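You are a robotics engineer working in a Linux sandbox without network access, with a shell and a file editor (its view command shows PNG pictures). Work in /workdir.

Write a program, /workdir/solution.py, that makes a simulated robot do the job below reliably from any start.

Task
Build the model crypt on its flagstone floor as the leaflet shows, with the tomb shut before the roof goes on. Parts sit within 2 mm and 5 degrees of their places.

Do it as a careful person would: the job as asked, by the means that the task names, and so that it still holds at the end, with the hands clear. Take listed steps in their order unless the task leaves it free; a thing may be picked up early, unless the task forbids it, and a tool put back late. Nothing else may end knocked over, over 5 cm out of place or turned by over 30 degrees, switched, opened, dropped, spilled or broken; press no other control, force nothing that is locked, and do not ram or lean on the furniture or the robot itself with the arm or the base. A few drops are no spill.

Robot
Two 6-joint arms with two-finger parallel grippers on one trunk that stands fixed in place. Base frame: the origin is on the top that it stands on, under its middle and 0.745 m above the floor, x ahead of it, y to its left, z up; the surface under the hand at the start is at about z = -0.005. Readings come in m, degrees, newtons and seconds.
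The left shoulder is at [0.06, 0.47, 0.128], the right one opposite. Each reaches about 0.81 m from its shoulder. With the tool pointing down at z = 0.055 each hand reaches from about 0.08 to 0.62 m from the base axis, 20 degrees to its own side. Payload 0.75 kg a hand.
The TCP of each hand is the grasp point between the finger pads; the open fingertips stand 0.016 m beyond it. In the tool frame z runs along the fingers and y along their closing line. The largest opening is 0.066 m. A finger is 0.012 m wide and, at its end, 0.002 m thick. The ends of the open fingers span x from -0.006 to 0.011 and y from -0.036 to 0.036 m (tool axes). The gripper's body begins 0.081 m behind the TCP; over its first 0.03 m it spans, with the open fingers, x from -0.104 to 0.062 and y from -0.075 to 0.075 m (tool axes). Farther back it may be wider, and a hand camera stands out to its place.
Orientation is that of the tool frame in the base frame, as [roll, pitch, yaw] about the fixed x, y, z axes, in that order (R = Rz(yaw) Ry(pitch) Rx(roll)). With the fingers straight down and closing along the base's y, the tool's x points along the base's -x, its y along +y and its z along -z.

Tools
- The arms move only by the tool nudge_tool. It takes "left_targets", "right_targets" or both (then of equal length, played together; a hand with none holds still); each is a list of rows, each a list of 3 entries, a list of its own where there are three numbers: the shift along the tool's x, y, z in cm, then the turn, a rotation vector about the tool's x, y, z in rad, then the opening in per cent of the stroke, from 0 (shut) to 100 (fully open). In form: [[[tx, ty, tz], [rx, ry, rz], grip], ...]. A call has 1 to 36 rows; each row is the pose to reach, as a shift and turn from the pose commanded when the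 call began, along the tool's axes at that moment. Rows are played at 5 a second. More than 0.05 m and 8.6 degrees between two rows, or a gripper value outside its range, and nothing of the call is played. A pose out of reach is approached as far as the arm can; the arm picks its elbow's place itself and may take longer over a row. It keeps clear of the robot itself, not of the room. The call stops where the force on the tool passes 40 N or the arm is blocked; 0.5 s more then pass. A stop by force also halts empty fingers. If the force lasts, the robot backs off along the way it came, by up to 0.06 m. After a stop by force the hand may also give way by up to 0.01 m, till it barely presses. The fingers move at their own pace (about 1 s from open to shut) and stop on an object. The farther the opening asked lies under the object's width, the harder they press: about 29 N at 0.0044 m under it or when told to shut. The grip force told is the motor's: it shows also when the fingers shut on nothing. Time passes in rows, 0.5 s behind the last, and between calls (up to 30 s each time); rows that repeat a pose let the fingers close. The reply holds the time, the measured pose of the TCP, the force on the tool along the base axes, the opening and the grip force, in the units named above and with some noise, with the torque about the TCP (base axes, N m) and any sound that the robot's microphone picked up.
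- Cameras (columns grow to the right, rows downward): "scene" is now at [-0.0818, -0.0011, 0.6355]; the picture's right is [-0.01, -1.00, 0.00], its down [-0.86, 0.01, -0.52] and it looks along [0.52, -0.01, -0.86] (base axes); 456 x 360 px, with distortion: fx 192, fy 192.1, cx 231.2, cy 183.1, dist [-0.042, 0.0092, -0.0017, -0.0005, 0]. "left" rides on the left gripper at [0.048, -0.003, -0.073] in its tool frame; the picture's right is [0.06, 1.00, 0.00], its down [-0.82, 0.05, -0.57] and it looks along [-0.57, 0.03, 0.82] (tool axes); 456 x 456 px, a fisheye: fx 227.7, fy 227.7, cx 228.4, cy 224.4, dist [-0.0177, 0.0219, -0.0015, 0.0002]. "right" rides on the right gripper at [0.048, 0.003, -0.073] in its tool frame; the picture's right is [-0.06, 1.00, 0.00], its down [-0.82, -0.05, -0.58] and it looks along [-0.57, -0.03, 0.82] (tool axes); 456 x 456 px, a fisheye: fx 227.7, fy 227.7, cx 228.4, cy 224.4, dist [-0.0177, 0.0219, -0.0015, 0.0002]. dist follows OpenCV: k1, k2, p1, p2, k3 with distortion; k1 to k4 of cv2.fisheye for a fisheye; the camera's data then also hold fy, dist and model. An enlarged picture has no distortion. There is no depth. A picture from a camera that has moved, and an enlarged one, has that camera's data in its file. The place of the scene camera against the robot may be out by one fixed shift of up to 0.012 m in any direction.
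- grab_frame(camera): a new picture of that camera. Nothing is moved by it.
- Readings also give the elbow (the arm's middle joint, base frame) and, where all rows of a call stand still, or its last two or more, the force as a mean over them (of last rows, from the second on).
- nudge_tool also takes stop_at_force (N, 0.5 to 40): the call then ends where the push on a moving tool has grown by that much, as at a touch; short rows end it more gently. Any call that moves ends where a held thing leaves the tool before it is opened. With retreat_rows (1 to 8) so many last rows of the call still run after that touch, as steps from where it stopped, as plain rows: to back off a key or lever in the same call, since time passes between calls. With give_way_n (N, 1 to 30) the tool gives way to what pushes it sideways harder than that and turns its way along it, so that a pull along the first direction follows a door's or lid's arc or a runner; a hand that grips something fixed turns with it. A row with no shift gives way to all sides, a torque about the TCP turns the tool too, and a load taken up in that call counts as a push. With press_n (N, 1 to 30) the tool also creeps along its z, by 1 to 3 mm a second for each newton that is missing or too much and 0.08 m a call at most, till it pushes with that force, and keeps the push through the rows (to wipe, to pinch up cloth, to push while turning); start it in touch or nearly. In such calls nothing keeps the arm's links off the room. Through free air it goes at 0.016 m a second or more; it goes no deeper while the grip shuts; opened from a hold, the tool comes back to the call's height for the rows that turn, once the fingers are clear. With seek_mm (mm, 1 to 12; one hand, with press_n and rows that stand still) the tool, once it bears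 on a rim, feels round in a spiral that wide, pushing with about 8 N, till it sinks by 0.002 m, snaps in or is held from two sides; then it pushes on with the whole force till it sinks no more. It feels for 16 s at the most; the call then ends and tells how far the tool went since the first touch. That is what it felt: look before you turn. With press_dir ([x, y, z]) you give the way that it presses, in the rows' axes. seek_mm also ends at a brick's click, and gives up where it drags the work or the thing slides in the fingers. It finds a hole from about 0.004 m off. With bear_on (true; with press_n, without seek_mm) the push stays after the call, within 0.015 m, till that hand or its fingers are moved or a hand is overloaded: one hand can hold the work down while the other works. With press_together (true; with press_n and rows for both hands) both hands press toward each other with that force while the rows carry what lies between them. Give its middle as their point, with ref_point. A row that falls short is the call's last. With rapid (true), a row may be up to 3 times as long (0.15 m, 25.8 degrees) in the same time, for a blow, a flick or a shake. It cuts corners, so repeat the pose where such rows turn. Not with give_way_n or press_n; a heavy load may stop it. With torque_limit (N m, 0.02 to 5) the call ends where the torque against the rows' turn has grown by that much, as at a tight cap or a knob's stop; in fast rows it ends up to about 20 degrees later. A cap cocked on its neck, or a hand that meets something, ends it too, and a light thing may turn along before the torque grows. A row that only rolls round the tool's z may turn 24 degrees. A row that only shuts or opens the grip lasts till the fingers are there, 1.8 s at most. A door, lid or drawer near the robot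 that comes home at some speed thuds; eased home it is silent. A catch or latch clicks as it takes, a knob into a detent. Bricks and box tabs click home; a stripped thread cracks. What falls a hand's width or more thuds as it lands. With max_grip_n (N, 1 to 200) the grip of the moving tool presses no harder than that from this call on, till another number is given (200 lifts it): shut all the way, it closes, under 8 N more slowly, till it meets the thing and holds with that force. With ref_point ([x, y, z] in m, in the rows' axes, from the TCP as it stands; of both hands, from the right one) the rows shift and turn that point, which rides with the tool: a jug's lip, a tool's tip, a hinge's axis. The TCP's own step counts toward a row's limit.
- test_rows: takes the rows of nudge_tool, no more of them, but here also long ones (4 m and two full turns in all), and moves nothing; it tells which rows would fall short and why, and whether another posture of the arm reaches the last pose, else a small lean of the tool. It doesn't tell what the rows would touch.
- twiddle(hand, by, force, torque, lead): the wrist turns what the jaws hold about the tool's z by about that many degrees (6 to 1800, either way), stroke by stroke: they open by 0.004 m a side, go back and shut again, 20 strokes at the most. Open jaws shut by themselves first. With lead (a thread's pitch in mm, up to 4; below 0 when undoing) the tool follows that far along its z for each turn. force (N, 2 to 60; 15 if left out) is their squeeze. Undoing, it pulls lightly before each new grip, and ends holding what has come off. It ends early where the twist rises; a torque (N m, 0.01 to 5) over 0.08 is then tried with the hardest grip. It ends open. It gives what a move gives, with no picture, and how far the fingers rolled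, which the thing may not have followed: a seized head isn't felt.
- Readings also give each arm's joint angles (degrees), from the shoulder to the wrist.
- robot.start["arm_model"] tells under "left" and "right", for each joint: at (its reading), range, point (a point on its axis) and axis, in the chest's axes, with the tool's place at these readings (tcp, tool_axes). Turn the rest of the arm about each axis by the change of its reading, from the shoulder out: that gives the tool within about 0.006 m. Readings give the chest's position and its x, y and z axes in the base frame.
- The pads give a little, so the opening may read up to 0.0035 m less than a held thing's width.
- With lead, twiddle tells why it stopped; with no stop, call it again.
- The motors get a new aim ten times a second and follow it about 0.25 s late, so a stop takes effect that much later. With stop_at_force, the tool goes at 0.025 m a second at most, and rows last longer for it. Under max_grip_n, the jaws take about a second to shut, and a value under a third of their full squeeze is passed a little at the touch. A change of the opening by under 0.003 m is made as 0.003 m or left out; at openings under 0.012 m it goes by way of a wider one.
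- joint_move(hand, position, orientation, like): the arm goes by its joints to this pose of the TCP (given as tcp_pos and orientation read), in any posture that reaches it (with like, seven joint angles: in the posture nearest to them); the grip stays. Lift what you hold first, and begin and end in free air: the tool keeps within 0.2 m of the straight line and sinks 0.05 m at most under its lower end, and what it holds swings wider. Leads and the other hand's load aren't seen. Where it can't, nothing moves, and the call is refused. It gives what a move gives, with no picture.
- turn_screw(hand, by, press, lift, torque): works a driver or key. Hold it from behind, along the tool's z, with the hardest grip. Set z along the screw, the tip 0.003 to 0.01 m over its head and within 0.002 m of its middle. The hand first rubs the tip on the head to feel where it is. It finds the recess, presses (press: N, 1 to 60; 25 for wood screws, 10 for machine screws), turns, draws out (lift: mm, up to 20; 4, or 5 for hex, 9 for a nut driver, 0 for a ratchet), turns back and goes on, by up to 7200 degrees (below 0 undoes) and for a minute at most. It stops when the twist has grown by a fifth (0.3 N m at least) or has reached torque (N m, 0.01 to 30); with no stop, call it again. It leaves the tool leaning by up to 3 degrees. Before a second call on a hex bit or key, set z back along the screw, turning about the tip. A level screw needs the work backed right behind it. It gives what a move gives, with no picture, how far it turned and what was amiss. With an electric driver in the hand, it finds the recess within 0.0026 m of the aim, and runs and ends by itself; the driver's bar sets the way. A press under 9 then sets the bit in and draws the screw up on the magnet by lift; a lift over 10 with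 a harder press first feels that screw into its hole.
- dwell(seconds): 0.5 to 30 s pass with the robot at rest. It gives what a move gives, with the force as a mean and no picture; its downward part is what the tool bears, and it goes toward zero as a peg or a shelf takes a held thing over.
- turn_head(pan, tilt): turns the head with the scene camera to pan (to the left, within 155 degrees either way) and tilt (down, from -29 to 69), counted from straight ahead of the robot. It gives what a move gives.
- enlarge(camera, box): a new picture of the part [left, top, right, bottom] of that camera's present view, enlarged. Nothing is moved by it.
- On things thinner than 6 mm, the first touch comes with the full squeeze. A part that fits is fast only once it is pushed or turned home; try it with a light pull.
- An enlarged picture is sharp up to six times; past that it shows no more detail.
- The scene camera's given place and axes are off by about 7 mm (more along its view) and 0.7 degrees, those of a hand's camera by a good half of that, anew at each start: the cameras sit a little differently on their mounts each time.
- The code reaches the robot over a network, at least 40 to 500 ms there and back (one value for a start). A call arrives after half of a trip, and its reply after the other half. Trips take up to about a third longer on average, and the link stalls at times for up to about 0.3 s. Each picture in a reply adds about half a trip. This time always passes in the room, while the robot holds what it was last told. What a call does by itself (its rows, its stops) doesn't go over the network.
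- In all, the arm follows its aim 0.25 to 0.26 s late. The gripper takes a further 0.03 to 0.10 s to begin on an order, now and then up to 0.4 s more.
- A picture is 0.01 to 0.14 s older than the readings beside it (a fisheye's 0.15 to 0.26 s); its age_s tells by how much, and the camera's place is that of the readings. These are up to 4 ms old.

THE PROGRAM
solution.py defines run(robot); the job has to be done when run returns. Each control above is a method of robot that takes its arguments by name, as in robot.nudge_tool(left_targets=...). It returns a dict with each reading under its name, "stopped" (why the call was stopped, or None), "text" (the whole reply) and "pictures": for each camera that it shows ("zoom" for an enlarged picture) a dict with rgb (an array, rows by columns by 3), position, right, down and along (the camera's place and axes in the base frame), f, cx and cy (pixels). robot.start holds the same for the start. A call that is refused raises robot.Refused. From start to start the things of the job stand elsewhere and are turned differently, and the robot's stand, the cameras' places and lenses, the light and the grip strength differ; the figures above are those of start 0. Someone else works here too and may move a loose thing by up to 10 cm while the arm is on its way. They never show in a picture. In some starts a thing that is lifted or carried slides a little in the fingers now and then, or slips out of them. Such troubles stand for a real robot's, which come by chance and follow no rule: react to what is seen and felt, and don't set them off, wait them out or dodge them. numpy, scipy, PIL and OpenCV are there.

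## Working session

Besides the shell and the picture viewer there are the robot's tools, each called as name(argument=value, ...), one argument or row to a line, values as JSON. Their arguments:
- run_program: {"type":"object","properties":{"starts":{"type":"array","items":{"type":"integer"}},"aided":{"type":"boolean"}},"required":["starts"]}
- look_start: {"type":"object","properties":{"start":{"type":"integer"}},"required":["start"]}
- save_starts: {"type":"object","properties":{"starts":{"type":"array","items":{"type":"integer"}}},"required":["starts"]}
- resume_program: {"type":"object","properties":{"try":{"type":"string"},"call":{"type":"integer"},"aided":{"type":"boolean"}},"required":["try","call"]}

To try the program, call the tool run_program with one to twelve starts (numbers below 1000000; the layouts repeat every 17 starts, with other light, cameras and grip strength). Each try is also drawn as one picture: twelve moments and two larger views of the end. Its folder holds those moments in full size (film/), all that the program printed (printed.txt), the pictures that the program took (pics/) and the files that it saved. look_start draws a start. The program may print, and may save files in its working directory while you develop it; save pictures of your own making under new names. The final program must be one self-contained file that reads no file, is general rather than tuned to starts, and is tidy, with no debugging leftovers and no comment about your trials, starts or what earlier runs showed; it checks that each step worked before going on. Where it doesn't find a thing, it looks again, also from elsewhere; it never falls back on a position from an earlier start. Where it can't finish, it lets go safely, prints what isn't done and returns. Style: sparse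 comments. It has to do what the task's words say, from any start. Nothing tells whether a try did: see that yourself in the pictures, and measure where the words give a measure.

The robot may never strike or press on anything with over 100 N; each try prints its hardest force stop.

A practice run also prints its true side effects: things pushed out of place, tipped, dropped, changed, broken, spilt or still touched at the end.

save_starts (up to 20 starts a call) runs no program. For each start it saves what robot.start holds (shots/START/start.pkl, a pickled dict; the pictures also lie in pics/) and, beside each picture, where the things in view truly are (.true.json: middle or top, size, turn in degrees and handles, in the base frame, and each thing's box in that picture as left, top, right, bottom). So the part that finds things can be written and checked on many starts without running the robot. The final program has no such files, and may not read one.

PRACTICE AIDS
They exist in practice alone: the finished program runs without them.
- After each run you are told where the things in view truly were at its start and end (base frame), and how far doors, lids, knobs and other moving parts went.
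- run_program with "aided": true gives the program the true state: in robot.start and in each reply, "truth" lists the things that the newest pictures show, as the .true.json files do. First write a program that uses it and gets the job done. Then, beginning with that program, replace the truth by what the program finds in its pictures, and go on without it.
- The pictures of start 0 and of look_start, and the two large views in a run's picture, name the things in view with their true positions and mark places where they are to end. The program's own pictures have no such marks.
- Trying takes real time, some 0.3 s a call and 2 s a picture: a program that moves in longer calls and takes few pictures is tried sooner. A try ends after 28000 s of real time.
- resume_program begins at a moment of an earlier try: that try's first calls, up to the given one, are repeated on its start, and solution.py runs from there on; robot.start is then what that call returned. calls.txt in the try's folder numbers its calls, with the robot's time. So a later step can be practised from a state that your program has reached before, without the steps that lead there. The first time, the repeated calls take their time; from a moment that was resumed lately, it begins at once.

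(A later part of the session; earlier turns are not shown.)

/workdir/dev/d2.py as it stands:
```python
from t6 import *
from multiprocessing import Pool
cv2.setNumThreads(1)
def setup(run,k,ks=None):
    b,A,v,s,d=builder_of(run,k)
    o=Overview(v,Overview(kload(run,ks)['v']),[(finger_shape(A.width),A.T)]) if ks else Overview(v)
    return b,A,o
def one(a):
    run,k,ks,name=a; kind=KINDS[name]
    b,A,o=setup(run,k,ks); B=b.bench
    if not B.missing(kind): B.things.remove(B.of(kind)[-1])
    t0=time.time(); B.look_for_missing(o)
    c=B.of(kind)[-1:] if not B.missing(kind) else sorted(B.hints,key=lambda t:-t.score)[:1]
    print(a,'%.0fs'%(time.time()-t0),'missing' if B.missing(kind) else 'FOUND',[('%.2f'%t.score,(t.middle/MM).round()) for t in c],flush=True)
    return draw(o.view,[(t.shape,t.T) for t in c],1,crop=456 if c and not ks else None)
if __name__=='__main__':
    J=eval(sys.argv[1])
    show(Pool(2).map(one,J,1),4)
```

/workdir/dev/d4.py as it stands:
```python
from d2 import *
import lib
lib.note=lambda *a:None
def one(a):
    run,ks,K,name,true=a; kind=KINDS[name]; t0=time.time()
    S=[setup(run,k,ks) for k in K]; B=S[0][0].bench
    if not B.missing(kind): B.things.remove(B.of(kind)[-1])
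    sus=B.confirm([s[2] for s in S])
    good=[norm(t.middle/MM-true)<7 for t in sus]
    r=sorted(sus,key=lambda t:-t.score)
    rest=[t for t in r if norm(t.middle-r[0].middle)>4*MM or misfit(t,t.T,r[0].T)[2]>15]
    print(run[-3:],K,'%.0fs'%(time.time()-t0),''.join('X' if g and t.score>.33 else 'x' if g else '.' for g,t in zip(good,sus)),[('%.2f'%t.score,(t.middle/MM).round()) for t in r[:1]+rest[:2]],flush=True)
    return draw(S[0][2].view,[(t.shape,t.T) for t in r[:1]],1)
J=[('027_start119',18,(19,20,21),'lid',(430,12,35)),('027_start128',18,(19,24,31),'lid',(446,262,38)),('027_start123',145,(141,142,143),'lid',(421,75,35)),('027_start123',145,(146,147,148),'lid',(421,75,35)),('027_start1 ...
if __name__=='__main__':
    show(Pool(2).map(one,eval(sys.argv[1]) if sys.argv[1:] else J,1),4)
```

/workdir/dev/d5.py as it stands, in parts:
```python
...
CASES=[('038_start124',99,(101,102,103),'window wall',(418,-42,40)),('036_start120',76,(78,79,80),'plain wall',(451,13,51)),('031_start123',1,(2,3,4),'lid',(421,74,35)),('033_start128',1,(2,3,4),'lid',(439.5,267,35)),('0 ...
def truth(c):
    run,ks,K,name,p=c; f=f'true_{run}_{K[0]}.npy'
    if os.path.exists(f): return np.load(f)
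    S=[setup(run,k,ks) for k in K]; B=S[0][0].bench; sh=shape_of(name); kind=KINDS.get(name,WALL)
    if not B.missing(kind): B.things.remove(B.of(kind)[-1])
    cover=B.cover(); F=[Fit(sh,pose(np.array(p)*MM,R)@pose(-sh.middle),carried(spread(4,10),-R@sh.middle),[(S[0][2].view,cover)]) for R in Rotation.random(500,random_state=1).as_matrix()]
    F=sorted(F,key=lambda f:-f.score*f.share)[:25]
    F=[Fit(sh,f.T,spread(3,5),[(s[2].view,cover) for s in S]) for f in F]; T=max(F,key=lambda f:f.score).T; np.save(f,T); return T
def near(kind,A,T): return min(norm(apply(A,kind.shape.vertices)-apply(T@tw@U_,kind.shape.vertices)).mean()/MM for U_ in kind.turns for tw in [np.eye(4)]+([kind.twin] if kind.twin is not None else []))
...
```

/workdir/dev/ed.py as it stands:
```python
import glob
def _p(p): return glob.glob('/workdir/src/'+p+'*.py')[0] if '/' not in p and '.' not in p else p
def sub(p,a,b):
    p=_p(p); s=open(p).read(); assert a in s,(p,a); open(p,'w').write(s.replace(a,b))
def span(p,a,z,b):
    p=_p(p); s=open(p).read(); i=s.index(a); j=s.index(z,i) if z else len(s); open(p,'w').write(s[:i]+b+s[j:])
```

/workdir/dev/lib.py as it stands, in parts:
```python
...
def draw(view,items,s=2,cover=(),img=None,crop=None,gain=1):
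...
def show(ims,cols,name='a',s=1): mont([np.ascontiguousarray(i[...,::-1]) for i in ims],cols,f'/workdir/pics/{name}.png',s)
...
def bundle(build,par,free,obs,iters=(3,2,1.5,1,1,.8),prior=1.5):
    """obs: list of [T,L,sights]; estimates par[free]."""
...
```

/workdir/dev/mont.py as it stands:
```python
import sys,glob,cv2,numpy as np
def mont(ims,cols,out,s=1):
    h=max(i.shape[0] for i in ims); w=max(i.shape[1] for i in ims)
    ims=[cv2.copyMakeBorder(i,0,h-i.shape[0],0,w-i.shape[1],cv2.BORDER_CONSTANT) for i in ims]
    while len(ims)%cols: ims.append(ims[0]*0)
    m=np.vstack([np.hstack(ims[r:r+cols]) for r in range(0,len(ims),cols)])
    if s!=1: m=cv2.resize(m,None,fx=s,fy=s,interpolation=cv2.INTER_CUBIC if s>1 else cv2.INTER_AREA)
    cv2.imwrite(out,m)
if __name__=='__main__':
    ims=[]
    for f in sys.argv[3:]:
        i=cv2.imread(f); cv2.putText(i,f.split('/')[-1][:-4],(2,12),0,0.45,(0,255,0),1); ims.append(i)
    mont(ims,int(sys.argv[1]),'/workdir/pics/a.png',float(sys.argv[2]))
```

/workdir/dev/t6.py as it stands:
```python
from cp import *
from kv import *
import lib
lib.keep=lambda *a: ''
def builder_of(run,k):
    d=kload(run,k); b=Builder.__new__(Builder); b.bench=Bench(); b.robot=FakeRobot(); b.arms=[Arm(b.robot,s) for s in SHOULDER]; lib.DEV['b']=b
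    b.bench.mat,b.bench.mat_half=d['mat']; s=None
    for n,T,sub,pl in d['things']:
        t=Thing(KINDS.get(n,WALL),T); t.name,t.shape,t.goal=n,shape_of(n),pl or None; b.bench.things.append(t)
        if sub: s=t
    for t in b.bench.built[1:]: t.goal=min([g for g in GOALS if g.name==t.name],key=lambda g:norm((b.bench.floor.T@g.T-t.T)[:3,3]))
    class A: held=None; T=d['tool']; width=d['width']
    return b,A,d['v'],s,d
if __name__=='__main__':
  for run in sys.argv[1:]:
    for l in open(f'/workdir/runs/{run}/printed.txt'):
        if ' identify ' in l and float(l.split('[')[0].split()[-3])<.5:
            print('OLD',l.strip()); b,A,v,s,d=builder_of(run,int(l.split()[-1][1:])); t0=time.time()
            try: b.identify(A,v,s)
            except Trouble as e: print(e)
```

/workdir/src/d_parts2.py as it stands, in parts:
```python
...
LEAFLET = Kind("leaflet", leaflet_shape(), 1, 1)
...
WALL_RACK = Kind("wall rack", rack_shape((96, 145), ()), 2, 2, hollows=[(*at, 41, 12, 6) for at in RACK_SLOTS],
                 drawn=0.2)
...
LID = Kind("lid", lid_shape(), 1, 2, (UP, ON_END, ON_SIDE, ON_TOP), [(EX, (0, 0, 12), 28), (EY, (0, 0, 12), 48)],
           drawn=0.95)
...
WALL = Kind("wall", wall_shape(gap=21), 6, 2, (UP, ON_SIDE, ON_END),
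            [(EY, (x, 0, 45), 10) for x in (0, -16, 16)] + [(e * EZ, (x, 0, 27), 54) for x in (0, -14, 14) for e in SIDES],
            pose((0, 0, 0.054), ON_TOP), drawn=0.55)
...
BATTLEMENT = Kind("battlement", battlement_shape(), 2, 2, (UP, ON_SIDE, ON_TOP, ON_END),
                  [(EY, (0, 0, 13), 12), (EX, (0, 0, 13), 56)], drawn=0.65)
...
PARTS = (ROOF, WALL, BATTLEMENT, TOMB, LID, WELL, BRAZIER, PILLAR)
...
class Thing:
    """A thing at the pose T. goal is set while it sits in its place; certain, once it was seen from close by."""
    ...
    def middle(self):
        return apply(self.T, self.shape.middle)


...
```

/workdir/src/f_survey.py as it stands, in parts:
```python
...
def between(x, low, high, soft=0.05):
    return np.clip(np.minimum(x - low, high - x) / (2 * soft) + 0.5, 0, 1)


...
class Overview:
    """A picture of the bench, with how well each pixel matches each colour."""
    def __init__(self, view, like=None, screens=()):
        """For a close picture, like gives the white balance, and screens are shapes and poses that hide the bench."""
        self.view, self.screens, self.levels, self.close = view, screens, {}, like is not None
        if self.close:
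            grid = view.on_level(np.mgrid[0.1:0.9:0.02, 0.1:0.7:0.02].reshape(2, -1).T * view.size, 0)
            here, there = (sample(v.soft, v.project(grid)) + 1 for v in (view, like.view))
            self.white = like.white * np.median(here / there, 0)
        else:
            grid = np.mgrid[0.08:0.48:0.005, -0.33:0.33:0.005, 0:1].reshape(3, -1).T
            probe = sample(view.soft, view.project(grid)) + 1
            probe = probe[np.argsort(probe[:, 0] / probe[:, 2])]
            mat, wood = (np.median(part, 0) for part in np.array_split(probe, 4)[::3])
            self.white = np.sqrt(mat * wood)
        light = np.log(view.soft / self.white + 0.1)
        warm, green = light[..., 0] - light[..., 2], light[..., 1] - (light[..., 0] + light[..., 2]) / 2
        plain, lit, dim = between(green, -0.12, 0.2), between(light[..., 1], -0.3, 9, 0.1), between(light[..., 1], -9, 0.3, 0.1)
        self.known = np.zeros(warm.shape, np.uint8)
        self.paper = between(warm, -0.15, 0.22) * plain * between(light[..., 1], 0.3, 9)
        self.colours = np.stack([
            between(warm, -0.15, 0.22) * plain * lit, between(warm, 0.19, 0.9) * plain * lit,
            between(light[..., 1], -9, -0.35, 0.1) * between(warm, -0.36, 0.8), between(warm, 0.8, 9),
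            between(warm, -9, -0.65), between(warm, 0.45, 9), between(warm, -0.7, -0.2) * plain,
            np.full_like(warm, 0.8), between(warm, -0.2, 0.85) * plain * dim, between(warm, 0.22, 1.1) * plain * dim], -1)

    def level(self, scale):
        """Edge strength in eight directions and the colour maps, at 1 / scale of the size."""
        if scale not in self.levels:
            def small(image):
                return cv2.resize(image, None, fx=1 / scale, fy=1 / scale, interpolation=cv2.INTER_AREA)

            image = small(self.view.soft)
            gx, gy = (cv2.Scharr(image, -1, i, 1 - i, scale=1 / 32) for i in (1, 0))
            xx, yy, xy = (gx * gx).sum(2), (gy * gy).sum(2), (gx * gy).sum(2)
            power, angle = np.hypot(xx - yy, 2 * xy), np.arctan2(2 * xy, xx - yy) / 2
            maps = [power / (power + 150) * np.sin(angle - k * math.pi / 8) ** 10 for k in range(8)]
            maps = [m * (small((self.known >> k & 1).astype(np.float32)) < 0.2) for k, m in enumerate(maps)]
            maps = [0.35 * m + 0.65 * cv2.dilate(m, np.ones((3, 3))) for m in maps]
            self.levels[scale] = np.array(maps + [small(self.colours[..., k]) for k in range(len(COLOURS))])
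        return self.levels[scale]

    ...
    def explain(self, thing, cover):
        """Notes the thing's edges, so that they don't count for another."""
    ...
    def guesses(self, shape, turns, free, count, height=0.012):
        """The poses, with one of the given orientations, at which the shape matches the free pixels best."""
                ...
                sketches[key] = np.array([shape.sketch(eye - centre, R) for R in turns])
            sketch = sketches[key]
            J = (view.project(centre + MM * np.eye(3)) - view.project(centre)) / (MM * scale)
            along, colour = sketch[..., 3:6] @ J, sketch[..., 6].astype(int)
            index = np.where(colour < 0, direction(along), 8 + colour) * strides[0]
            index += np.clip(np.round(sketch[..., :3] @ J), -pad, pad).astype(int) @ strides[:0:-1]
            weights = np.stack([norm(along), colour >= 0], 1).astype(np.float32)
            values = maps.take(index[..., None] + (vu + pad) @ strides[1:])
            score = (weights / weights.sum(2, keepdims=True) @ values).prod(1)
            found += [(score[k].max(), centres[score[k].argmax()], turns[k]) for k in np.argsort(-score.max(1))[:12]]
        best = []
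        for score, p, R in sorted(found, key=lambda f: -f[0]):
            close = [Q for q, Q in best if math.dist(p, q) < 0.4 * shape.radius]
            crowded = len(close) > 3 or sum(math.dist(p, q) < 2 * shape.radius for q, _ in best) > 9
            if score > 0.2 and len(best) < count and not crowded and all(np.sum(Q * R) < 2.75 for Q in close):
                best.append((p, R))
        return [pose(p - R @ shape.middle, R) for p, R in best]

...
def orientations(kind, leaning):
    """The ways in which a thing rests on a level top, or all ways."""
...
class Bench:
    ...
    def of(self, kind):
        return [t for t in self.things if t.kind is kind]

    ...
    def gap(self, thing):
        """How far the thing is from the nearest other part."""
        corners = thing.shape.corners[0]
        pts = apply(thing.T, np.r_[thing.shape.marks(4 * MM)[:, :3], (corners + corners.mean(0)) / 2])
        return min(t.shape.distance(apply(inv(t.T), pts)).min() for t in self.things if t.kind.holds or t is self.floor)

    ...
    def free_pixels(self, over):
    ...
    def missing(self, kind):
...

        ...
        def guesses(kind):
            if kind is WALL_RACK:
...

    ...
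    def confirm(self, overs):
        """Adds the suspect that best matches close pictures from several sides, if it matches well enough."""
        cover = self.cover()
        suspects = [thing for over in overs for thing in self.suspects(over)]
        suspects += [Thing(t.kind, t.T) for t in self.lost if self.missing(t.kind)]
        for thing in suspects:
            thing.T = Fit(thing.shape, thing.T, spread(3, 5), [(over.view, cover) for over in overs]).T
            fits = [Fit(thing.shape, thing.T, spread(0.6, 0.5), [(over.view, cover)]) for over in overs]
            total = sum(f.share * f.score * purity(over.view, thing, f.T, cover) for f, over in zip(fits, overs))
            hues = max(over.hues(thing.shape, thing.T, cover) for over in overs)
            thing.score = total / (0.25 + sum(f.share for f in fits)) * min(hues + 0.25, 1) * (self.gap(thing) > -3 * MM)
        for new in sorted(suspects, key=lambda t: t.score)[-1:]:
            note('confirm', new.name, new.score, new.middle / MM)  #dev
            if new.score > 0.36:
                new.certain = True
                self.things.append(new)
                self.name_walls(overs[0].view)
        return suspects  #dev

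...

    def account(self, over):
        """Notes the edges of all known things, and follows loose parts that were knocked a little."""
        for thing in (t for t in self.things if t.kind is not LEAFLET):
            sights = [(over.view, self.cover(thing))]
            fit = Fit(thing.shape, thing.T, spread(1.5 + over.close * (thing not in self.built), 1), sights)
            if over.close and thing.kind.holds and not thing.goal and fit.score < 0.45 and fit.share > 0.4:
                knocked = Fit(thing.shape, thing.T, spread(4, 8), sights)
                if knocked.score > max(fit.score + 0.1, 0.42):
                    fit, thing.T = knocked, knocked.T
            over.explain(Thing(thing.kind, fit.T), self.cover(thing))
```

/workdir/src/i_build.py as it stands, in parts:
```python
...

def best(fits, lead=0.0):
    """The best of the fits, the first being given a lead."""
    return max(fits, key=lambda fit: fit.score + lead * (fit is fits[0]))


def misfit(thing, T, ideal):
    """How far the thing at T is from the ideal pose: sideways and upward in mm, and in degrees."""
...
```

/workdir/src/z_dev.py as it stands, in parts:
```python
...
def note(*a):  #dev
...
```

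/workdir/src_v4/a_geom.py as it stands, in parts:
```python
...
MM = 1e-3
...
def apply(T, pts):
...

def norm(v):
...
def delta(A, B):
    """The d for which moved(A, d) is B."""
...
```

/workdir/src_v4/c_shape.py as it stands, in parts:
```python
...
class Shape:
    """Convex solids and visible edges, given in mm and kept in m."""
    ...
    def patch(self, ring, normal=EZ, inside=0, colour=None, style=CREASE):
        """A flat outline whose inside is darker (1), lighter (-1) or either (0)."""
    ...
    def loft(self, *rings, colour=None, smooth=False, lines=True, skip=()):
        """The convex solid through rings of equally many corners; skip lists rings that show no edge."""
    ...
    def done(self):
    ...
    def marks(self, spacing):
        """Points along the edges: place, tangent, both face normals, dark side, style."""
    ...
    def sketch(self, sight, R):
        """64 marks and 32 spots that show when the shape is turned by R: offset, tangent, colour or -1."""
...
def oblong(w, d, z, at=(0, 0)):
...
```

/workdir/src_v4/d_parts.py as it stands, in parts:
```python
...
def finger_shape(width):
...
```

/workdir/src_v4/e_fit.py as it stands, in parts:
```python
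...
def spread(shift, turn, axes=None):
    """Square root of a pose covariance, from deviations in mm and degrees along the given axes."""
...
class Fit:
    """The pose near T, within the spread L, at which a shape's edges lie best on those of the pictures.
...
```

View /workdir/pics/a.png

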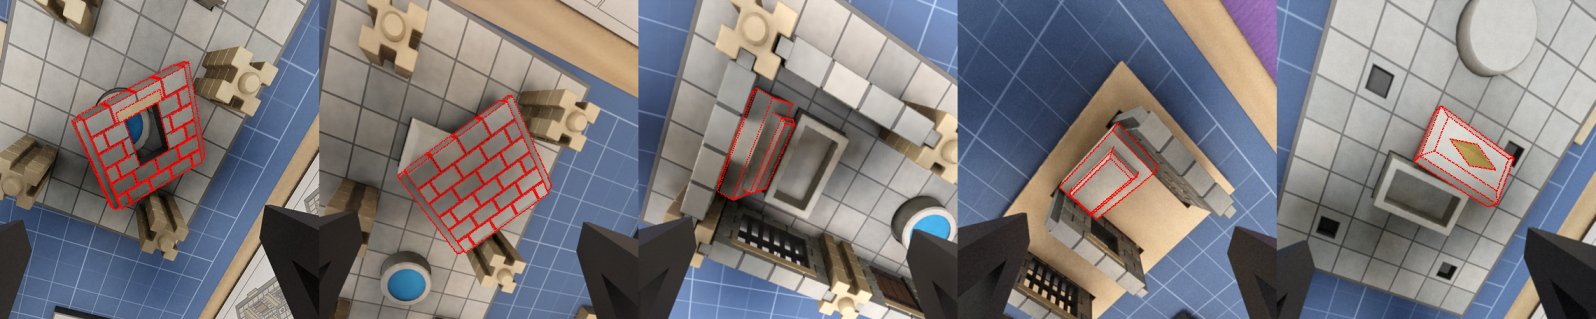

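```bash
cd /workdir && cp -r src src_v5 && cd dev && cat > d7.py <<'EOF'
from d5 import *
def prep(a):
    c,k=a; run,ks,K,name,p=c; T=truth(c); kind=KINDS.get(name,WALL)
    b,A,o=setup(run,k,ks); B=b.bench
    if not B.missing(kind): B.things.remove(B.of(kind)[-1])
    B.account(o); return B,o,kind,T,name
def maps_of(o,scale,sig):
    v=o.view; uv,w=v.lines
    gx,gy=(cv2.Scharr(cv2.GaussianBlur(v.soft,(0,0),.8),-1,i,1-i,scale=1/32) for i in (1,0))
    xx,yy,xy=[cv2.GaussianBlur(m,(0,0),1.2) for m in ((gx*gx).sum(2),(gy*gy).sum(2),(gx*gy).sum(2))]
    ang=(np.arctan2(2*xy,xx-yy)/2)[uv[:,1],uv[:,0]]; kn=o.known[uv[:,1],uv[:,0]]
    d=(np.round(ang*8/math.pi).astype(int)+4)%8
    fresh=(kn>>d&1)==0
    out=[]
    for k in range(8):
        m=np.ones(o.known.shape,np.uint8); s=fresh&(np.abs(np.sin(ang-k*math.pi/8))>.94)&(w>.25); m[uv[s,1],uv[s,0]]=0
        D=cv2.distanceTransform(m,cv2.DIST_L2,3)/scale
        out.append(cv2.resize(np.exp(-.5*(D/sig)**2),None,fx=1/scale,fy=1/scale,interpolation=cv2.INTER_AREA))
    return out
def one(a):
    B,o,kind,T,name=prep(a); free=B.free_pixels(o); turns=orientations(kind,True); res=[]
    for var in VARS:
        o.levels={}; col=o.colours.copy()
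        if 'c' in var:
            for i in (0,1): o.colours[...,i]=o.colours[...,8+i]=np.maximum(o.colours[...,i],o.colours[...,8+i])
        lv=Overview.level
        def level(scale):
            m=lv(o,scale).copy()
            if 'e' in var: m[:8]=maps_of(o,scale,1.0 if '1' in var else 1.5)
            return m
        o.level=level
        G=[o.guesses(kind.shape,turns,free,24,h) for h in (.014,.04,.07)]
        d=[(near(kind,X,T),i) for g in G for i,X in enumerate(g)]
        res.append('%s %2.0f(%2d)'%(var,*min(d+[(99,0)]))); o.colours=col
    print(a[0][0][-3:],a[1],' | '.join(res),flush=True)
VARS=sys.argv[1:]
if __name__=='__main__': Pool(2).map(one,[(c,k) for c in CASES for k in c[2]],1)
EOF
time timeout 550 python3 d7.py - c ce ce1 | sort
```

```text
119 2 - 14( 0) | c 14( 0) | ce 15( 4) | ce1 21( 8)
119 3 - 16( 1) | c 15( 5) | ce 17( 0) | ce1 15( 4)
119 4 - 14( 2) | c 14( 0) | ce 16( 1) | ce1 18( 8)
120 78 - 32( 5) | c 33( 6) | ce 25( 6) | ce1 25( 5)
120 79 -  8( 1) | c  8( 0) | ce  9( 5) | ce1 11( 2)
120 80 - 36( 6) | c 33( 6) | ce 32( 9) | ce1 24( 7)
123 2 - 25(10) | c 13(14) | ce 16( 8) | ce1 20( 5)
123 3 - 23( 2) | c 23( 2) | ce 19(21) | ce1 19(20)
123 4 - 10(12) | c 13( 6) | ce 13( 6) | ce1 13( 5)
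124 101 - 36( 4) | c 35( 3) | ce 32( 0) | ce1 30( 5)
124 102 - 28( 6) | c 13( 8) | ce 13( 6) | ce1 13( 6)
124 103 - 32( 4) | c 18( 5) | ce 38( 1) | ce1 10( 7)
128 2 - 13( 8) | c 10( 0) | ce 10( 1) | ce1 10( 4)
128 3 - 10( 1) | c 10( 0) | ce 16(10) | ce1 18(10)
128 4 - 26(19) | c 25(18) | ce 30(10) | ce1 30(12)
real	2m15.557s
user	3m21.265s
sys	0m50.655s
```

```bash
cd /workdir/dev && python3 - <<'EOF'
from ed import *
sub('f_survey',"""            score = (weights / weights.sum(2, keepdims=True) @ values).prod(1)
""","""            score = (weights / weights.sum(2, keepdims=True) @ values).prod(1)
            if self.close:  # seen edge-on, a part would match any pair of lines
                spots = sketch[:, :64, :3] @ J
                bulk = np.linalg.det(spots.transpose(0, 2, 1) @ spots)
                score *= (bulk / bulk.max())[:, None] ** self.power
""")
sub('/workdir/dev/d7.py',"o.level=level","o.level=level; o.power=.1*var.count('b')")
EOF
time timeout 550 python3 d7.py cb cbb cbbb ce1bb | sort
```

```text
119 2 cb 14( 0) | cbb 14( 0) | cbbb 14( 0) | ce1bb 20( 6)
119 3 cb 16( 3) | cbb 17( 4) | cbbb 17( 6) | ce1bb 15( 1)
119 4 cb 14( 0) | cbb 14( 0) | cbbb 14( 0) | ce1bb 21( 3)
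120 78 cb 14( 3) | cbb 10( 3) | cbbb 10( 0) | ce1bb  8( 2)
120 79 cb  8( 0) | cbb  8( 0) | cbbb  8( 1) | ce1bb  9( 2)
120 80 cb 21( 0) | cbb  8( 3) | cbbb  8( 3) | ce1bb  9( 1)
123 2 cb 10( 6) | cbb 10( 4) | cbbb 13( 3) | ce1bb 14( 3)
123 3 cb 23( 1) | cbb 23( 0) | cbbb 23( 0) | ce1bb 19(21)
123 4 cb 13( 3) | cbb 13( 4) | cbbb 13( 7) | ce1bb 13( 2)
124 101 cb 18( 1) | cbb 18( 1) | cbbb 17( 2) | ce1bb 10( 0)
124 102 cb 16( 1) | cbb 16( 3) | cbbb 16( 3) | ce1bb 12( 0)
124 103 cb 12( 2) | cbb 12( 1) | cbbb 12( 0) | ce1bb 10( 1)
128 2 cb 10( 0) | cbb 10( 0) | cbbb 10( 0) | ce1bb 10( 0)
128 3 cb 10( 0) | cbb 10( 0) | cbbb 10( 0) | ce1bb 14( 6)
128 4 cb 25(17) | cbb 25(17) | cbbb 25(17) | ce1bb 41(14)
real	2m20.721s
user	3m27.714s
sys	0m53.100s
```

```bash
cd /workdir/dev && python3 - <<'EOF'
from ed import *
sub('f_survey',"** self.power","** 0.2")
span('f_survey',"        plain, lit, dim = between(green","    def level(self",'''        plain, bright = between(green, -0.12, 0.2), light[..., 1]
        lit, dim = plain * between(bright, -0.3, 9, 0.1), plain * between(bright, -9, 0.3, 0.1)
        in_light = [between(warm, -0.15, 0.22) * lit, between(warm, 0.19, 0.9) * lit]
        in_shade = [between(warm, -0.2, 0.85) * dim, between(warm, 0.22, 1.1) * dim]
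        if self.close:  # the hand's shadow may fall anywhere
            in_light = in_shade = np.maximum(in_light, in_shade)
        dark, flame = between(bright, -9, -0.35, 0.1) * between(warm, -0.36, 0.8), between(warm, 0.8, 9)
        water, gold, mat = between(warm, -9, -0.65), between(warm, 0.45, 9), between(warm, -0.7, -0.2) * plain
        self.colours = np.stack([*in_light, dark, flame, water, gold, mat, np.full_like(warm, 0.8), *in_shade], -1)
        self.paper = between(warm, -0.15, 0.22) * plain * between(bright, 0.3, 9)
        self.known = np.zeros(warm.shape, np.uint8)

''')
EOF
time timeout 550 python3 d5.py
```

```text
038_start124 window wall [417. -42.  40.]
 k101 guess 18/34 cand [] top 0.33 true [0.63 0.75 0.37 0.88 0.56 0.76 0.38 0.77]
 k102 guess 16/34 cand [(0, 0, 0.46), (1, 1, 0.39)] top 0.46 true [0.66 0.92 0.46 0.99 0.58 0.92 0.45 0.87]
 k103 guess 12/32 cand [(0, 1, 0.48), (1, 1, 0.48)] top 0.48 true [0.62 0.94 0.49 0.99 0.55 0.94 0.47 0.88]
036_start120 plain wall [451.  14.  51.]
 k78 guess 8/40 cand [(0, 0, 0.48), (1, 0, 0.48)] top 0.48 true [0.63 1.   0.54 0.87 0.58 1.   0.56 0.77]
 k79 guess 8/35 cand [(0, 0, 0.52), (1, 0, 0.52)] top 0.52 true [0.63 1.   0.55 0.96 0.56 1.   0.54 0.85]
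 k80 guess 9/37 cand [(0, 1, 0.39), (1, 0, 0.34)] top 0.39 true [0.61 1.   0.45 0.87 0.55 1.   0.44 0.77]
033_start128 lid [439. 267.  35.]
 k2 guess 10/58 cand [(0, 1, 0.48), (1, 1, 0.48)] top 0.48 true [0.61 0.96 0.53 0.89]
 k3 guess 10/61 cand [(0, 4, 0.54), (1, 6, 0.49)] top 0.54 true [0.66 0.98 0.55 0.98]
 k4 guess 25/68 cand [] top 0.22 true [0.59 0.19 0.1  0.86]
031_start123 lid [421.  75.  35.]
 k2 guess 10/63 cand [(1, 3, 0.25), (2, 2, 0.25)] top 0.32 true []
 k3 guess 23/71 cand [] top 0.15 true []
 k4 guess 10/52 cand [] top 0.35 true [0.53 1.   0.49 0.73]
032_start119 lid [425.   8.  31.]
 k2 guess 14/31 cand [(0, 1, 0.54), (1, 1, 0.54)] top 0.54 true [0.64 0.96 0.54 1.  ]
 k3 guess 17/32 cand [(0, 1, 0.29), (1, 5, 0.27)] top 0.29 true [0.58 0.93 0.27 1.  ]
 k4 guess 14/36 cand [(0, 1, 0.42), (3, 5, 0.23)] top 0.42 true [0.59 1.   0.42 1.  ]
real	1m3.329s
user	1m31.613s
sys	0m16.842s
```

```bash
cd /workdir/dev && echo "[('031_start123',1,(2,3,4),'lid',(421,74,35)),('031_start123',1,(5,6,7),'lid',(421,74,35)),('032_start119',1,(2,3,4),'lid',(425,8,31)),('032_start119',1,(5,6,7),'lid',(425,8,31)),('033_start128',1,(2,3,4),'lid',(440,266,35)),('033_start128',1,(5,6,7),'lid',(440,266,35)),('038_start124',99,(101,102,103),'wall',(417,-42,40)),('036_start120',76,(78,79,80),'wall',(451,14,51))]" > J.txt; rm -f ../pics/a.png; time timeout 550 python3 d4.py "$(cat J.txt)"; grep -h 'glance\|confirm\|survey' ../runs/038_start124/printed.txt | cut -c1-100 | head -70
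```

```text
123 (2, 3, 4) 27s .Xxx...x.............x........ [('0.38', array([422.,  77.,  36.])), ('0.28', array([421.,  73.,  35.])), ('0.18', array([414.,  62.,  63.]))]
123 (5, 6, 7) 28s x.x........................... [('0.31', array([420.,  71.,  41.])), ('0.29', array([420.,  69.,  48.])), ('0.28', array([424.,  68.,  48.]))]
119 (2, 3, 4) 23s XXXX......X....x....XXXXxxx... [('0.56', array([425.,   8.,  31.])), ('0.22', array([425.,   9.,  39.])), ('0.19', array([425.,   8.,  39.]))]
119 (5, 6, 7) 23s XXXxx.....X.....x...XXX.x..... [('0.56', array([425.,   8.,  30.])), ('0.36', array([425.,  10.,  34.])), ('0.21', array([425.,   7.,  38.]))]
128 (2, 3, 4) 24s xxxxx..x..xxxxx.xx............ [('0.20', array([448., 285.,  55.])), ('0.17', array([452., 286.,  64.])), ('0.12', array([385., 258.,  70.]))]
128 (5, 6, 7) 24s xxx...x...xxxxxxxx............ [('0.23', array([448., 286.,  53.])), ('0.18', array([484., 215.,  27.])), ('0.13', array([445., 285.,  36.]))]
124 (101, 102, 103) 32s .......X..XX.......xXXXXX..... [('0.56', array([417., -42.,  40.])), ('0.46', array([422., -49.,  38.])), ('0.46', array([422., -49.,  38.]))]
120 (78, 79, 80) 33s XX.X...x.xXXXXXXX...XX..x..... [('0.52', array([451.,  13.,  51.])), ('0.41', array([451.,  14.,  51.])), ('0.41', array([451.,  14.,  51.]))]
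15 survey k1 {} []
162 survey k3 {} []
250 survey k12 {} []
345 survey k21 {'lid': 1} []
370 glance [449.1 170.3 34.0] k22
382 glance [449.1 170.3 34.0] k23
388 glance [449.1 170.3 34.0] k24
394 glance [449.1 170.3 34.0] k25
394 confirm lid 0.47 [440.6 213.2 28.6]
715 survey k63 {} [('pillar', 0.38)]
744 glance [368.7 5.1 30.1] k64
866 survey k78 {} []
1041 survey k99 {'wall': 1} []
1071 glance [439.6 -46.1 34.0] k100
1084 glance [424.3 -55.5 62.9] k101
1090 glance [424.3 -55.5 62.9] k102
1096 glance [424.3 -55.5 62.9] k103
1096 confirm wall 0.21 [414.7 -64.8 68.2]
1137 glance [439.6 -46.1 34.0] k104
1143 glance [439.6 -46.1 34.0] k105
1149 glance [439.6 -46.1 34.0] k106
1149 confirm wall 0.16 [414.3 -32.7 65.8]
1191 glance [398.9 1.6 12.0] k107
1202 glance [480.0 0.0 4.0] k108
1219 glance [403.6 -17.3 48.0] k109
1225 glance [403.6 -17.3 48.0] k110
1231 glance [403.6 -17.3 48.0] k111
1231 confirm wall 0.20 [421.3 -52.4 53.0]
1274 glance [310.0 0.0 4.0] k112
1290 glance [480.0 -190.0 4.0] k113
1303 glance [416.3 -63.8 41.2] k114
1310 glance [416.3 -63.8 41.2] k115
1316 glance [416.3 -63.8 41.2] k116
1316 confirm wall 0.16 [429.2 -55.8 57.8]
1352 glance [310.0 -190.0 4.0] k117
1365 glance [300.4 -235.3 46.3] k118
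1371 glance [300.4 -235.3 46.3] k119
1377 glance [300.4 -235.3 46.3] k120
1377 confirm wall 0.22 [297.7 -233.6 61.5]
1418 glance [480.0 190.0 4.0] k121
1429 glance [310.0 190.0 4.0] k122
1442 glance [463.5 179.4 73.0] k123
1448 glance [463.5 179.4 73.0] k124
1454 glance [463.5 179.4 73.0] k125
1454 confirm wall 0.16 [443.6 185.5 77.9]
1493 glance [140.0 -190.0 4.0] k126
1504 glance [480.0 -380.0 4.0] k127
1517 glance [310.0 -380.0 4.0] k128
1535 glance [140.0 190.0 4.0] k129
1545 glance [480.0 380.0 4.0] k130
1557 glance [310.0 380.0 4.0] k131
1602 survey k136 {'wall': 1, 'well': 1} []
1637 glance [283.8 -234.2 34.0] k137
1651 glance [407.6 -49.4 42.7] k138
1657 glance [407.6 -49.4 42.7] k139
1664 glance [407.6 -49.4 42.7] k140
1664 confirm wall 0.19 [407.1 -64.9 80.2]
1704 glance [283.8 -234.2 34.0] k141
1710 glance [283.8 -234.2 34.0] k142
1716 glance [283.8 -234.2 34.0] k143
1716 confirm wall 0.26 [231.0 -240.4 72.3]
1757 glance [401.6 -38.8 34.0] k144
1763 glance [401.6 -38.8 34.0] k145
1770 glance [401.6 -38.8 34.0] k146
1770 confirm wall 0.21 [407.0 -63.5 81.3]
1806 glance [401.6 -38.8 34.0] k147
1822 glance [425.9 -59.4 66.0] k148
1828 glance [425.9 -59.4 66.0] k149
1834 glance [425.9 -59.4 66.0] k150
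1834 confirm wall 0.21 [415.7 -44.2 58.2]
real	1m48.501s
user	3m5.420s
sys	0m25.900s
```

```bash
cd /workdir/dev && grep -h 'glance\|confirm\|survey\|LEG\|Look' ../runs/034_start128/printed.txt | cut -c1-100 | head -20; cat > t.py <<'EOF'
from d5 import *
c=CASES[3]; run,ks,K,name,p=c; kind=KINDS[name]; T=truth(c)
S=[setup(run,k,ks) for k in K]; B=S[0][0].bench
if not B.missing(kind): B.things.remove(B.of(kind)[-1])
print([(t.name,(t.middle/MM).round()) for t in B.things if norm(t.middle-T[:3,3])<.08])
sus=B.confirm([s[2] for s in S])
print([(t.name,(t.middle/MM).round()) for t in B.things if norm(t.middle-T[:3,3])<.08])
for t in sus[:4]: print(t.middle/MM,t.score,B.gap(t)/MM)
show([draw(s[2].view,[(t.shape,t.T) for t in B.things if norm(t.middle-T[:3,3])<.08]+[(LID.shape,T)],1.2) for s in S],3)
EOF
rm -f ../pics/a.png; python3 t.py
```

```text
246 survey k1 {} [('lid', 0.38)]
Looking again: no way is found to the lid
272 survey k3 {} [('lid', 0.38)]
Looking again: no way is found to the lid
272 survey k4 {'lid': 1} []
308 glance [-13.5 56.2 34.0] k5
319 glance [-13.5 56.2 34.0] k6
325 glance [-13.5 56.2 34.0] k7
331 glance [-13.5 56.2 34.0] k8
331 confirm lid 0.24 [-84.4 -164.3 21.1]
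355 glance [140.0 190.0 4.0] k9
370 glance [140.0 -190.0 4.0] k10
384 glance [311.6 38.1 12.0] k11
391 glance [310.0 0.0 4.0] k12
400 glance [310.0 190.0 4.0] k13
413 glance [310.0 -190.0 4.0] k14
425 glance [310.0 380.0 4.0] k15
435 glance [480.0 0.0 4.0] k16
444 glance [480.0 190.0 4.0] k17
456 glance [438.7 264.4 29.8] k18
[('barred wall', array([365., 251.,  38.])), ('window wall', array([413., 248.,  37.])), ('plain wall', array([462., 245.,  37.])), ('wall rack', array([414., 248.,  11.]))]
[('barred wall', array([364., 254.,  39.])), ('window wall', array([413., 248.,  37.])), ('plain wall', array([462., 245.,  37.])), ('wall rack', array([414., 248.,  11.]))]
[439.39 267.4   35.03] 0.0 -4.792802198435454
[439.39 267.4   35.04] 0.0 -4.7887194396442965
[439.38 267.42  34.93] 0.0 -4.753643946768062
[439.39 267.4   34.99] 0.0 -4.805640095900489
```

View /workdir/pics/a.png

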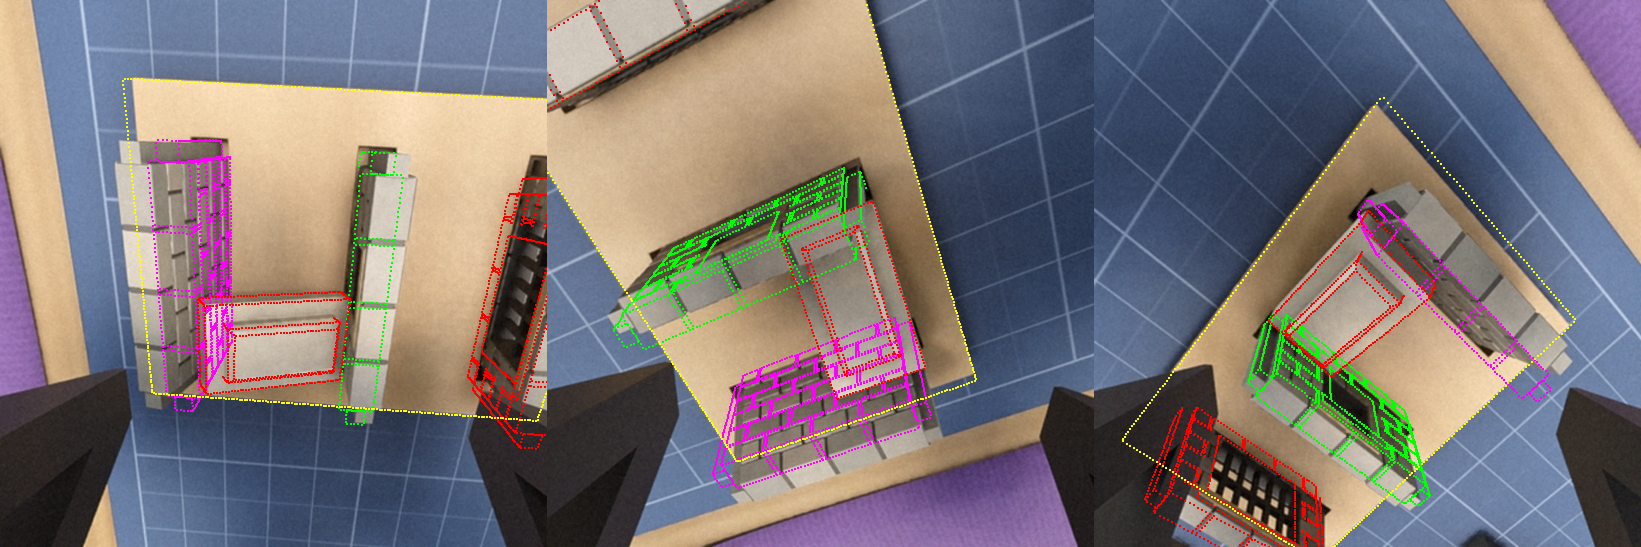

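```bash
cd /workdir/dev && python3 - <<'EOF'
from ed import *
span('f_survey',"    def account(self, over):",None,'''    def account(self, over):
        """Notes the edges of all known things."""
        for thing in (t for t in self.things if t.kind is not LEAFLET):
            L = spread(1.5 + over.close * (thing not in self.built), 1)
            fit = Fit(thing.shape, thing.T, L, [(over.view, self.cover(thing))])
            over.explain(Thing(thing.kind, fit.T), self.cover(thing))

    def follow(self, overs):
        """Measures the loose parts in close pictures afresh, since a falling part may have knocked them."""
        for thing in (t for t in self.things if t.kind.holds and not t.goal):
            sights = [(over.view, self.cover(thing)) for over in overs]
            fit = best([Fit(thing.shape, thing.T, spread(*doubt), sights) for doubt in ((2, 1), (2, 6), (4, 8))], 0.03)
            if fit.share > 0: note('follow', thing.name, fit.score, fit.share, delta(thing.T, fit.T) / U)  #dev
            if fit.score > 0.42 and fit.share > 0.4:
                thing.T = fit.T
''')
sub('f_survey',"""        cover = self.cover()
        suspects = [thing for""","""        self.follow(overs)
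        cover = self.cover()
        suspects = [thing for""")
b='''def best(fits, lead=0.0):
    """The best of the fits, the first being given a lead."""
    return max(fits, key=lambda fit: fit.score + lead * (fit is fits[0]))


'''
sub('i_build',b,'')
open('/workdir/src/e_fit.py','a').write('\n\n'+b.rstrip()+'\n')
EOF
sed -i 's/^c=CASES/import lib; lib.note=print\nc=CASES/' t.py; rm -f ../pics/a.png; python3 t.py
```

```text
[('barred wall', array([365., 251.,  38.])), ('window wall', array([413., 248.,  37.])), ('plain wall', array([462., 245.,  37.])), ('wall rack', array([414., 248.,  11.]))]
follow barred wall 0.3955066273535073 0.6701298701298701 [-4.61 -1.72 -2.63 -2.84  4.7  -1.43]
follow window wall 0.43437765283179147 0.970873786407767 [-1.98 -0.1  -1.7  -0.65 -1.13 -0.5 ]
follow plain wall 0.36194743560043013 0.9039385206532181 [-1.62  1.28 -1.17  1.12 11.77  0.07]
confirm lid 0.19681286915788984 [447.92 284.66  54.62]
[('barred wall', array([365., 251.,  38.])), ('window wall', array([411., 248.,  36.])), ('plain wall', array([462., 245.,  37.])), ('wall rack', array([414., 248.,  11.]))]
[439.43 267.39  34.95] 0.0 -4.75306701256465
[439.44 267.4   34.96] 0.0 -4.749940464482273
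[439.44 267.39  34.96] 0.0 -4.753074346909948
[439.43 267.4   34.95] 0.0 -4.759086264252122
```

```bash
cd /workdir/dev && python3 - <<'EOF'
from ed import *
sub('f_survey',"if fit.score > 0.42 and fit.share > 0.4:","if fit.score > 0.3 and fit.share > 0.4:")
EOF
rm -f ../pics/a.png; time timeout 550 python3 d4.py "$(cat J.txt)"; python3 t.py
```

```text
123 (2, 3, 4) 27s .Xxx...x.............x........ [('0.38', array([422.,  77.,  36.])), ('0.28', array([421.,  73.,  35.])), ('0.18', array([414.,  62.,  63.]))]
123 (5, 6, 7) 28s x.x........................... [('0.31', array([420.,  71.,  41.])), ('0.29', array([420.,  69.,  48.])), ('0.28', array([424.,  68.,  48.]))]
119 (2, 3, 4) 24s XXXX......X....x....XXXXxxx... [('0.56', array([425.,   8.,  31.])), ('0.22', array([425.,   9.,  39.])), ('0.19', array([425.,   8.,  39.]))]
119 (5, 6, 7) 24s XXXxx.....X.....x...XXX.x..... [('0.56', array([425.,   8.,  30.])), ('0.36', array([425.,  10.,  34.])), ('0.21', array([425.,   7.,  38.]))]
128 (5, 6, 7) 25s XXXXx.x...XXXx.xxx............ [('0.49', array([439., 268.,  35.])), ('0.31', array([440., 268.,  34.])), ('0.22', array([413., 180.,  30.]))]
128 (2, 3, 4) 26s XXXX......XX..XX.xXX.......... [('0.48', array([439., 267.,  35.])), ('0.30', array([440., 268.,  40.])), ('0.22', array([438., 267.,  43.]))]
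124 (101, 102, 103) 32s .......X..XX.......xXXXXX..... [('0.56', array([417., -42.,  40.])), ('0.46', array([422., -49.,  38.])), ('0.46', array([422., -49.,  38.]))]
120 (78, 79, 80) 33s XX.X...x.xXXXXXXX...XX..x..... [('0.52', array([451.,  13.,  51.])), ('0.41', array([451.,  14.,  51.])), ('0.41', array([451.,  14.,  51.]))]
[('barred wall', array([365., 251.,  38.])), ('window wall', array([413., 248.,  37.])), ('plain wall', array([462., 245.,  37.])), ('wall rack', array([414., 248.,  11.]))]
follow barred wall 0.3955066273535073 0.6701298701298701 [-4.61 -1.72 -2.63 -2.84  4.7  -1.43]
follow window wall 0.43437765283179147 0.970873786407767 [-1.98 -0.1  -1.7  -0.65 -1.13 -0.5 ]
follow plain wall 0.36194743560043013 0.9039385206532181 [-1.62  1.28 -1.17  1.12 11.77  0.07]
confirm lid 0.47703781187297245 [439.39 267.43  35.19]
[('barred wall', array([362., 251.,  36.])), ('window wall', array([411., 248.,  36.])), ('plain wall', array([466., 246.,  35.])), ('wall rack', array([414., 248.,  11.])), ('lid', array([439., 267.,  35.]))]
[439.39 267.41  35.2 ] 0.4752061997372913 -3.8775411200133862
[439.39 267.41  35.21] 0.4753089092021483 -3.887551254156532
[439.39 267.41  35.21] 0.4755145739459066 -3.8866207298195037
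[439.39 267.41  35.21] 0.47580845947620676 -3.8868888979646936
real	1m51.281s
user	3m9.061s
sys	0m27.033s
```

```bash
cd /workdir/dev && cat > d8.py <<'EOF'
from d2 import *
import lib
lib.note=lambda *a:None
def one(a):
    run,ks,K=a; out=[]
    for kind in PARTS:
        S=[setup(run,k,ks) for k in K]; B=S[0][0].bench
        B.missing=lambda k:int(k is kind); B.name_walls=lambda v:None
        sus=B.confirm([s[2] for s in S])
        r=sorted(sus,key=lambda t:-t.score)
        out.append('%s %.2f'%(kind.name,r[0].score if r else 0)+(' %s'%(r[0].middle/MM).round() if r and r[0].score>.3 else ''))
    print(run[-3:],K,' | '.join(out),flush=True)
J=[('038_start124',99,(118,119,120)),('038_start124',99,(123,124,125)),('038_start124',136,(141,142,143)),('038_start124',99,(104,105,106)),('038_start124',99,(109,110,111)),('031_start123',1,(2,3,4)),('032_start119',1,(2,3,4)),('033_start128',1,(2,3,4))]
if __name__=='__main__': Pool(2).map(one,J,1)
EOF
time timeout 570 python3 d8.py
```

```text
124 (118, 119, 120) roof 0.07 | wall 0.27 | battlement 0.31 [ 298. -232.   68.] | tomb 0.21 | lid 0.18 | well 0.19 | brazier 0.18 | pillar 0.26
124 (123, 124, 125) roof 0.20 | wall 0.17 | battlement 0.27 | tomb 0.22 | lid 0.14 | well 0.16 | brazier 0.15 | pillar 0.20
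124 (141, 142, 143) roof 0.03 | wall 0.19 | battlement 0.38 [ 335. -223.   22.] | tomb 0.24 | lid 0.17 | well 0.17 | brazier 0.17 | pillar 0.23
124 (104, 105, 106) roof 0.04 | wall 0.54 [417. -42.  39.] | battlement 0.31 [427. -55.  40.] | tomb 0.21 | lid 0.22 | well 0.13 | brazier 0.22 | pillar 0.26
real	9m30.009s
user	0m0.658s
sys	0m0.067s
```

```bash
cd /workdir/dev && python3 - <<'EOF'
from ed import *
sub('f_survey',"""        corners = thing.shape.corners[0]
        pts = apply(thing.T, np.r_[thing.shape.marks(4 * MM)[:, :3], (corners + corners.mean(0)) / 2])
""","""        corners, core = thing.shape.corners[0], thing.shape.corners[0].mean(0)
        pts = apply(thing.T, np.r_[thing.shape.marks(4 * MM)[:, :3], (corners + core) / 2, [core]])
""")
EOF
cat > t.py <<'EOF'
from d2 import *
run,ks,K=('038_start124',136,(141,142,143)); kind=BATTLEMENT
S=[setup(run,k,ks) for k in K]; B=S[0][0].bench
B.missing=lambda k:int(k is kind); B.name_walls=lambda v:None
print([(t.name,(t.middle/MM).round()) for t in B.things if norm(t.middle-(.335,-.223,.02))<.1])
r=sorted(B.confirm([s[2] for s in S]),key=lambda t:-t.score)
print([(t.score,t.middle/MM) for t in r[:3]])
show([draw(s[2].view,[(t.shape,t.T) for t in r[:1]],1.1) for s in S],3)
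EOF
rm -f ../pics/a.png; timeout 200 python3 t.py
```

```text
[('door wall', array([ 237., -229.,   38.])), ('wall rack', array([ 287., -229.,   12.])), ('plain wall', array([ 284., -227.,   39.]))]
0 follow roof 0.36 0.25 [3.5 -0.8 -1.1 -0.3 -1.0 0.3]
0 follow door wall 0.49 0.98 [-1.0 1.1 -1.3 1.5 2.7 0.9]
0 follow plain wall 0.36 0.90 [2.5 -1.9 -1.7 -1.3 0.0 -0.6]
0 confirm battlement 0.38 [334.8 -222.8 21.8]
[(np.float64(0.38249866111645514), array([ 334.81, -222.83,   21.79])), (np.float64(0.31700182964097556), array([ 335.91, -222.82,   20.93])), (np.float64(0.3141468086079142), array([ 336.76, -222.25,   24.8 ]))]
```

View /workdir/pics/a.png

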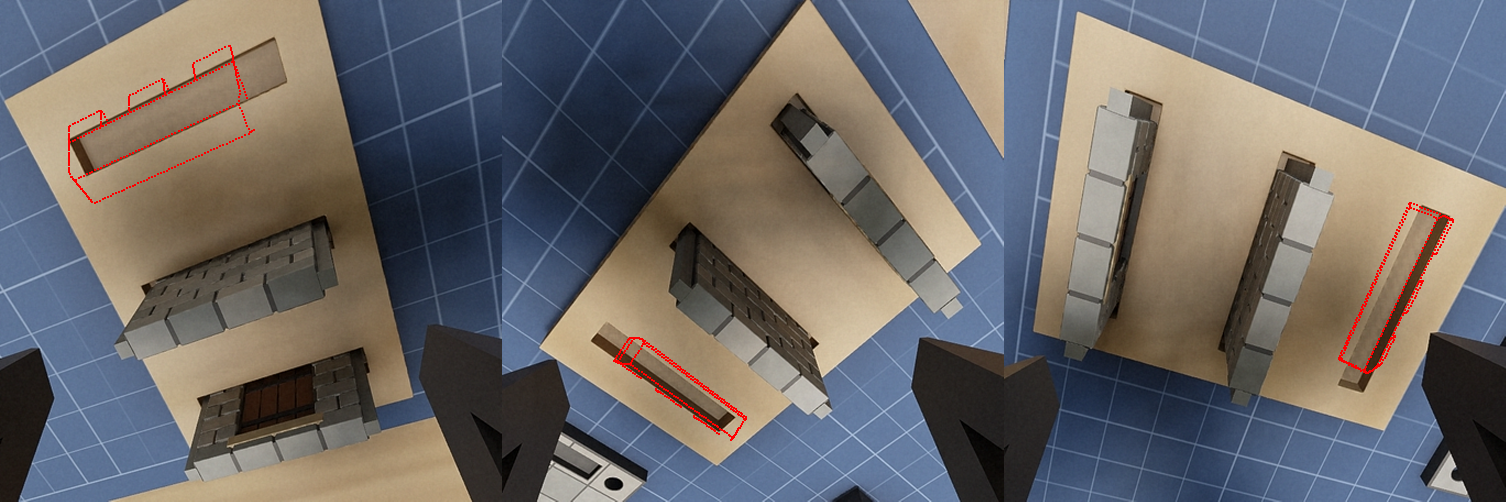

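```bash
cd /workdir/dev && cat > t.py <<'EOF'
from d2 import *
def build(L=72,W=11,P=50,X=96,Y=145):
    s=Shape().loft(oblong(X,Y,0),oblong(X,Y,14),colour='sand')
    for y in (-P,0,P): s.patch(oblong(L,W,14,(0,y)),inside=1)
    return s.done()
obs=[]
for k in (141,142,143,118,119,120):
    b,A,o=setup('038_start124',k,136); B=b.bench; r=min(B.of(WALL_RACK),key=lambda t:t.middle[1]); cov=B.cover(r)+[(finger_shape(A.width),A.T,0)]
    f=Fit(build(),r.T,spread(4,2),[(o.view,cov)]); print(f.score,delta(r.T,f.T)/U); obs.append([f.T,spread((2,2,.3),(.2,.2,1)),[(o.view,cov)]])
sh=bundle(build,dict(L=72,W=11,P=50,X=96,Y=145),['L','W','P','X','Y'],obs)
show([draw(o[2][0][0],[(sh,o[0])],1.1,o[2][0][1]) for o in obs[:3]],3)
EOF
rm -f ../pics/a.png; timeout 200 python3 t.py
```

```text
0.6511458170819422 [ 0.25  0.03 -0.36  1.21  0.46  0.13]
0.7801408360180639 [ 0.61  0.14 -0.28  0.26  0.15  0.06]
0.7659006290179574 [ 0.92 -0.04 -0.17 -0.6   0.08  0.01]
0.6820889836361098 [ 0.26  0.23 -0.34  1.56  0.5   0.06]
0.6790936328074033 [ 0.35  0.23 -0.23  0.54 -0.09  0.04]
0.6640722078744512 [ 0.6  -0.07 -0.26 -0.95  0.2   0.01]
L=69.48(0.12) W=11.52(0.05) P=50.25(0.05) X=96.27(0.08) Y=144.66(0.11)
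```

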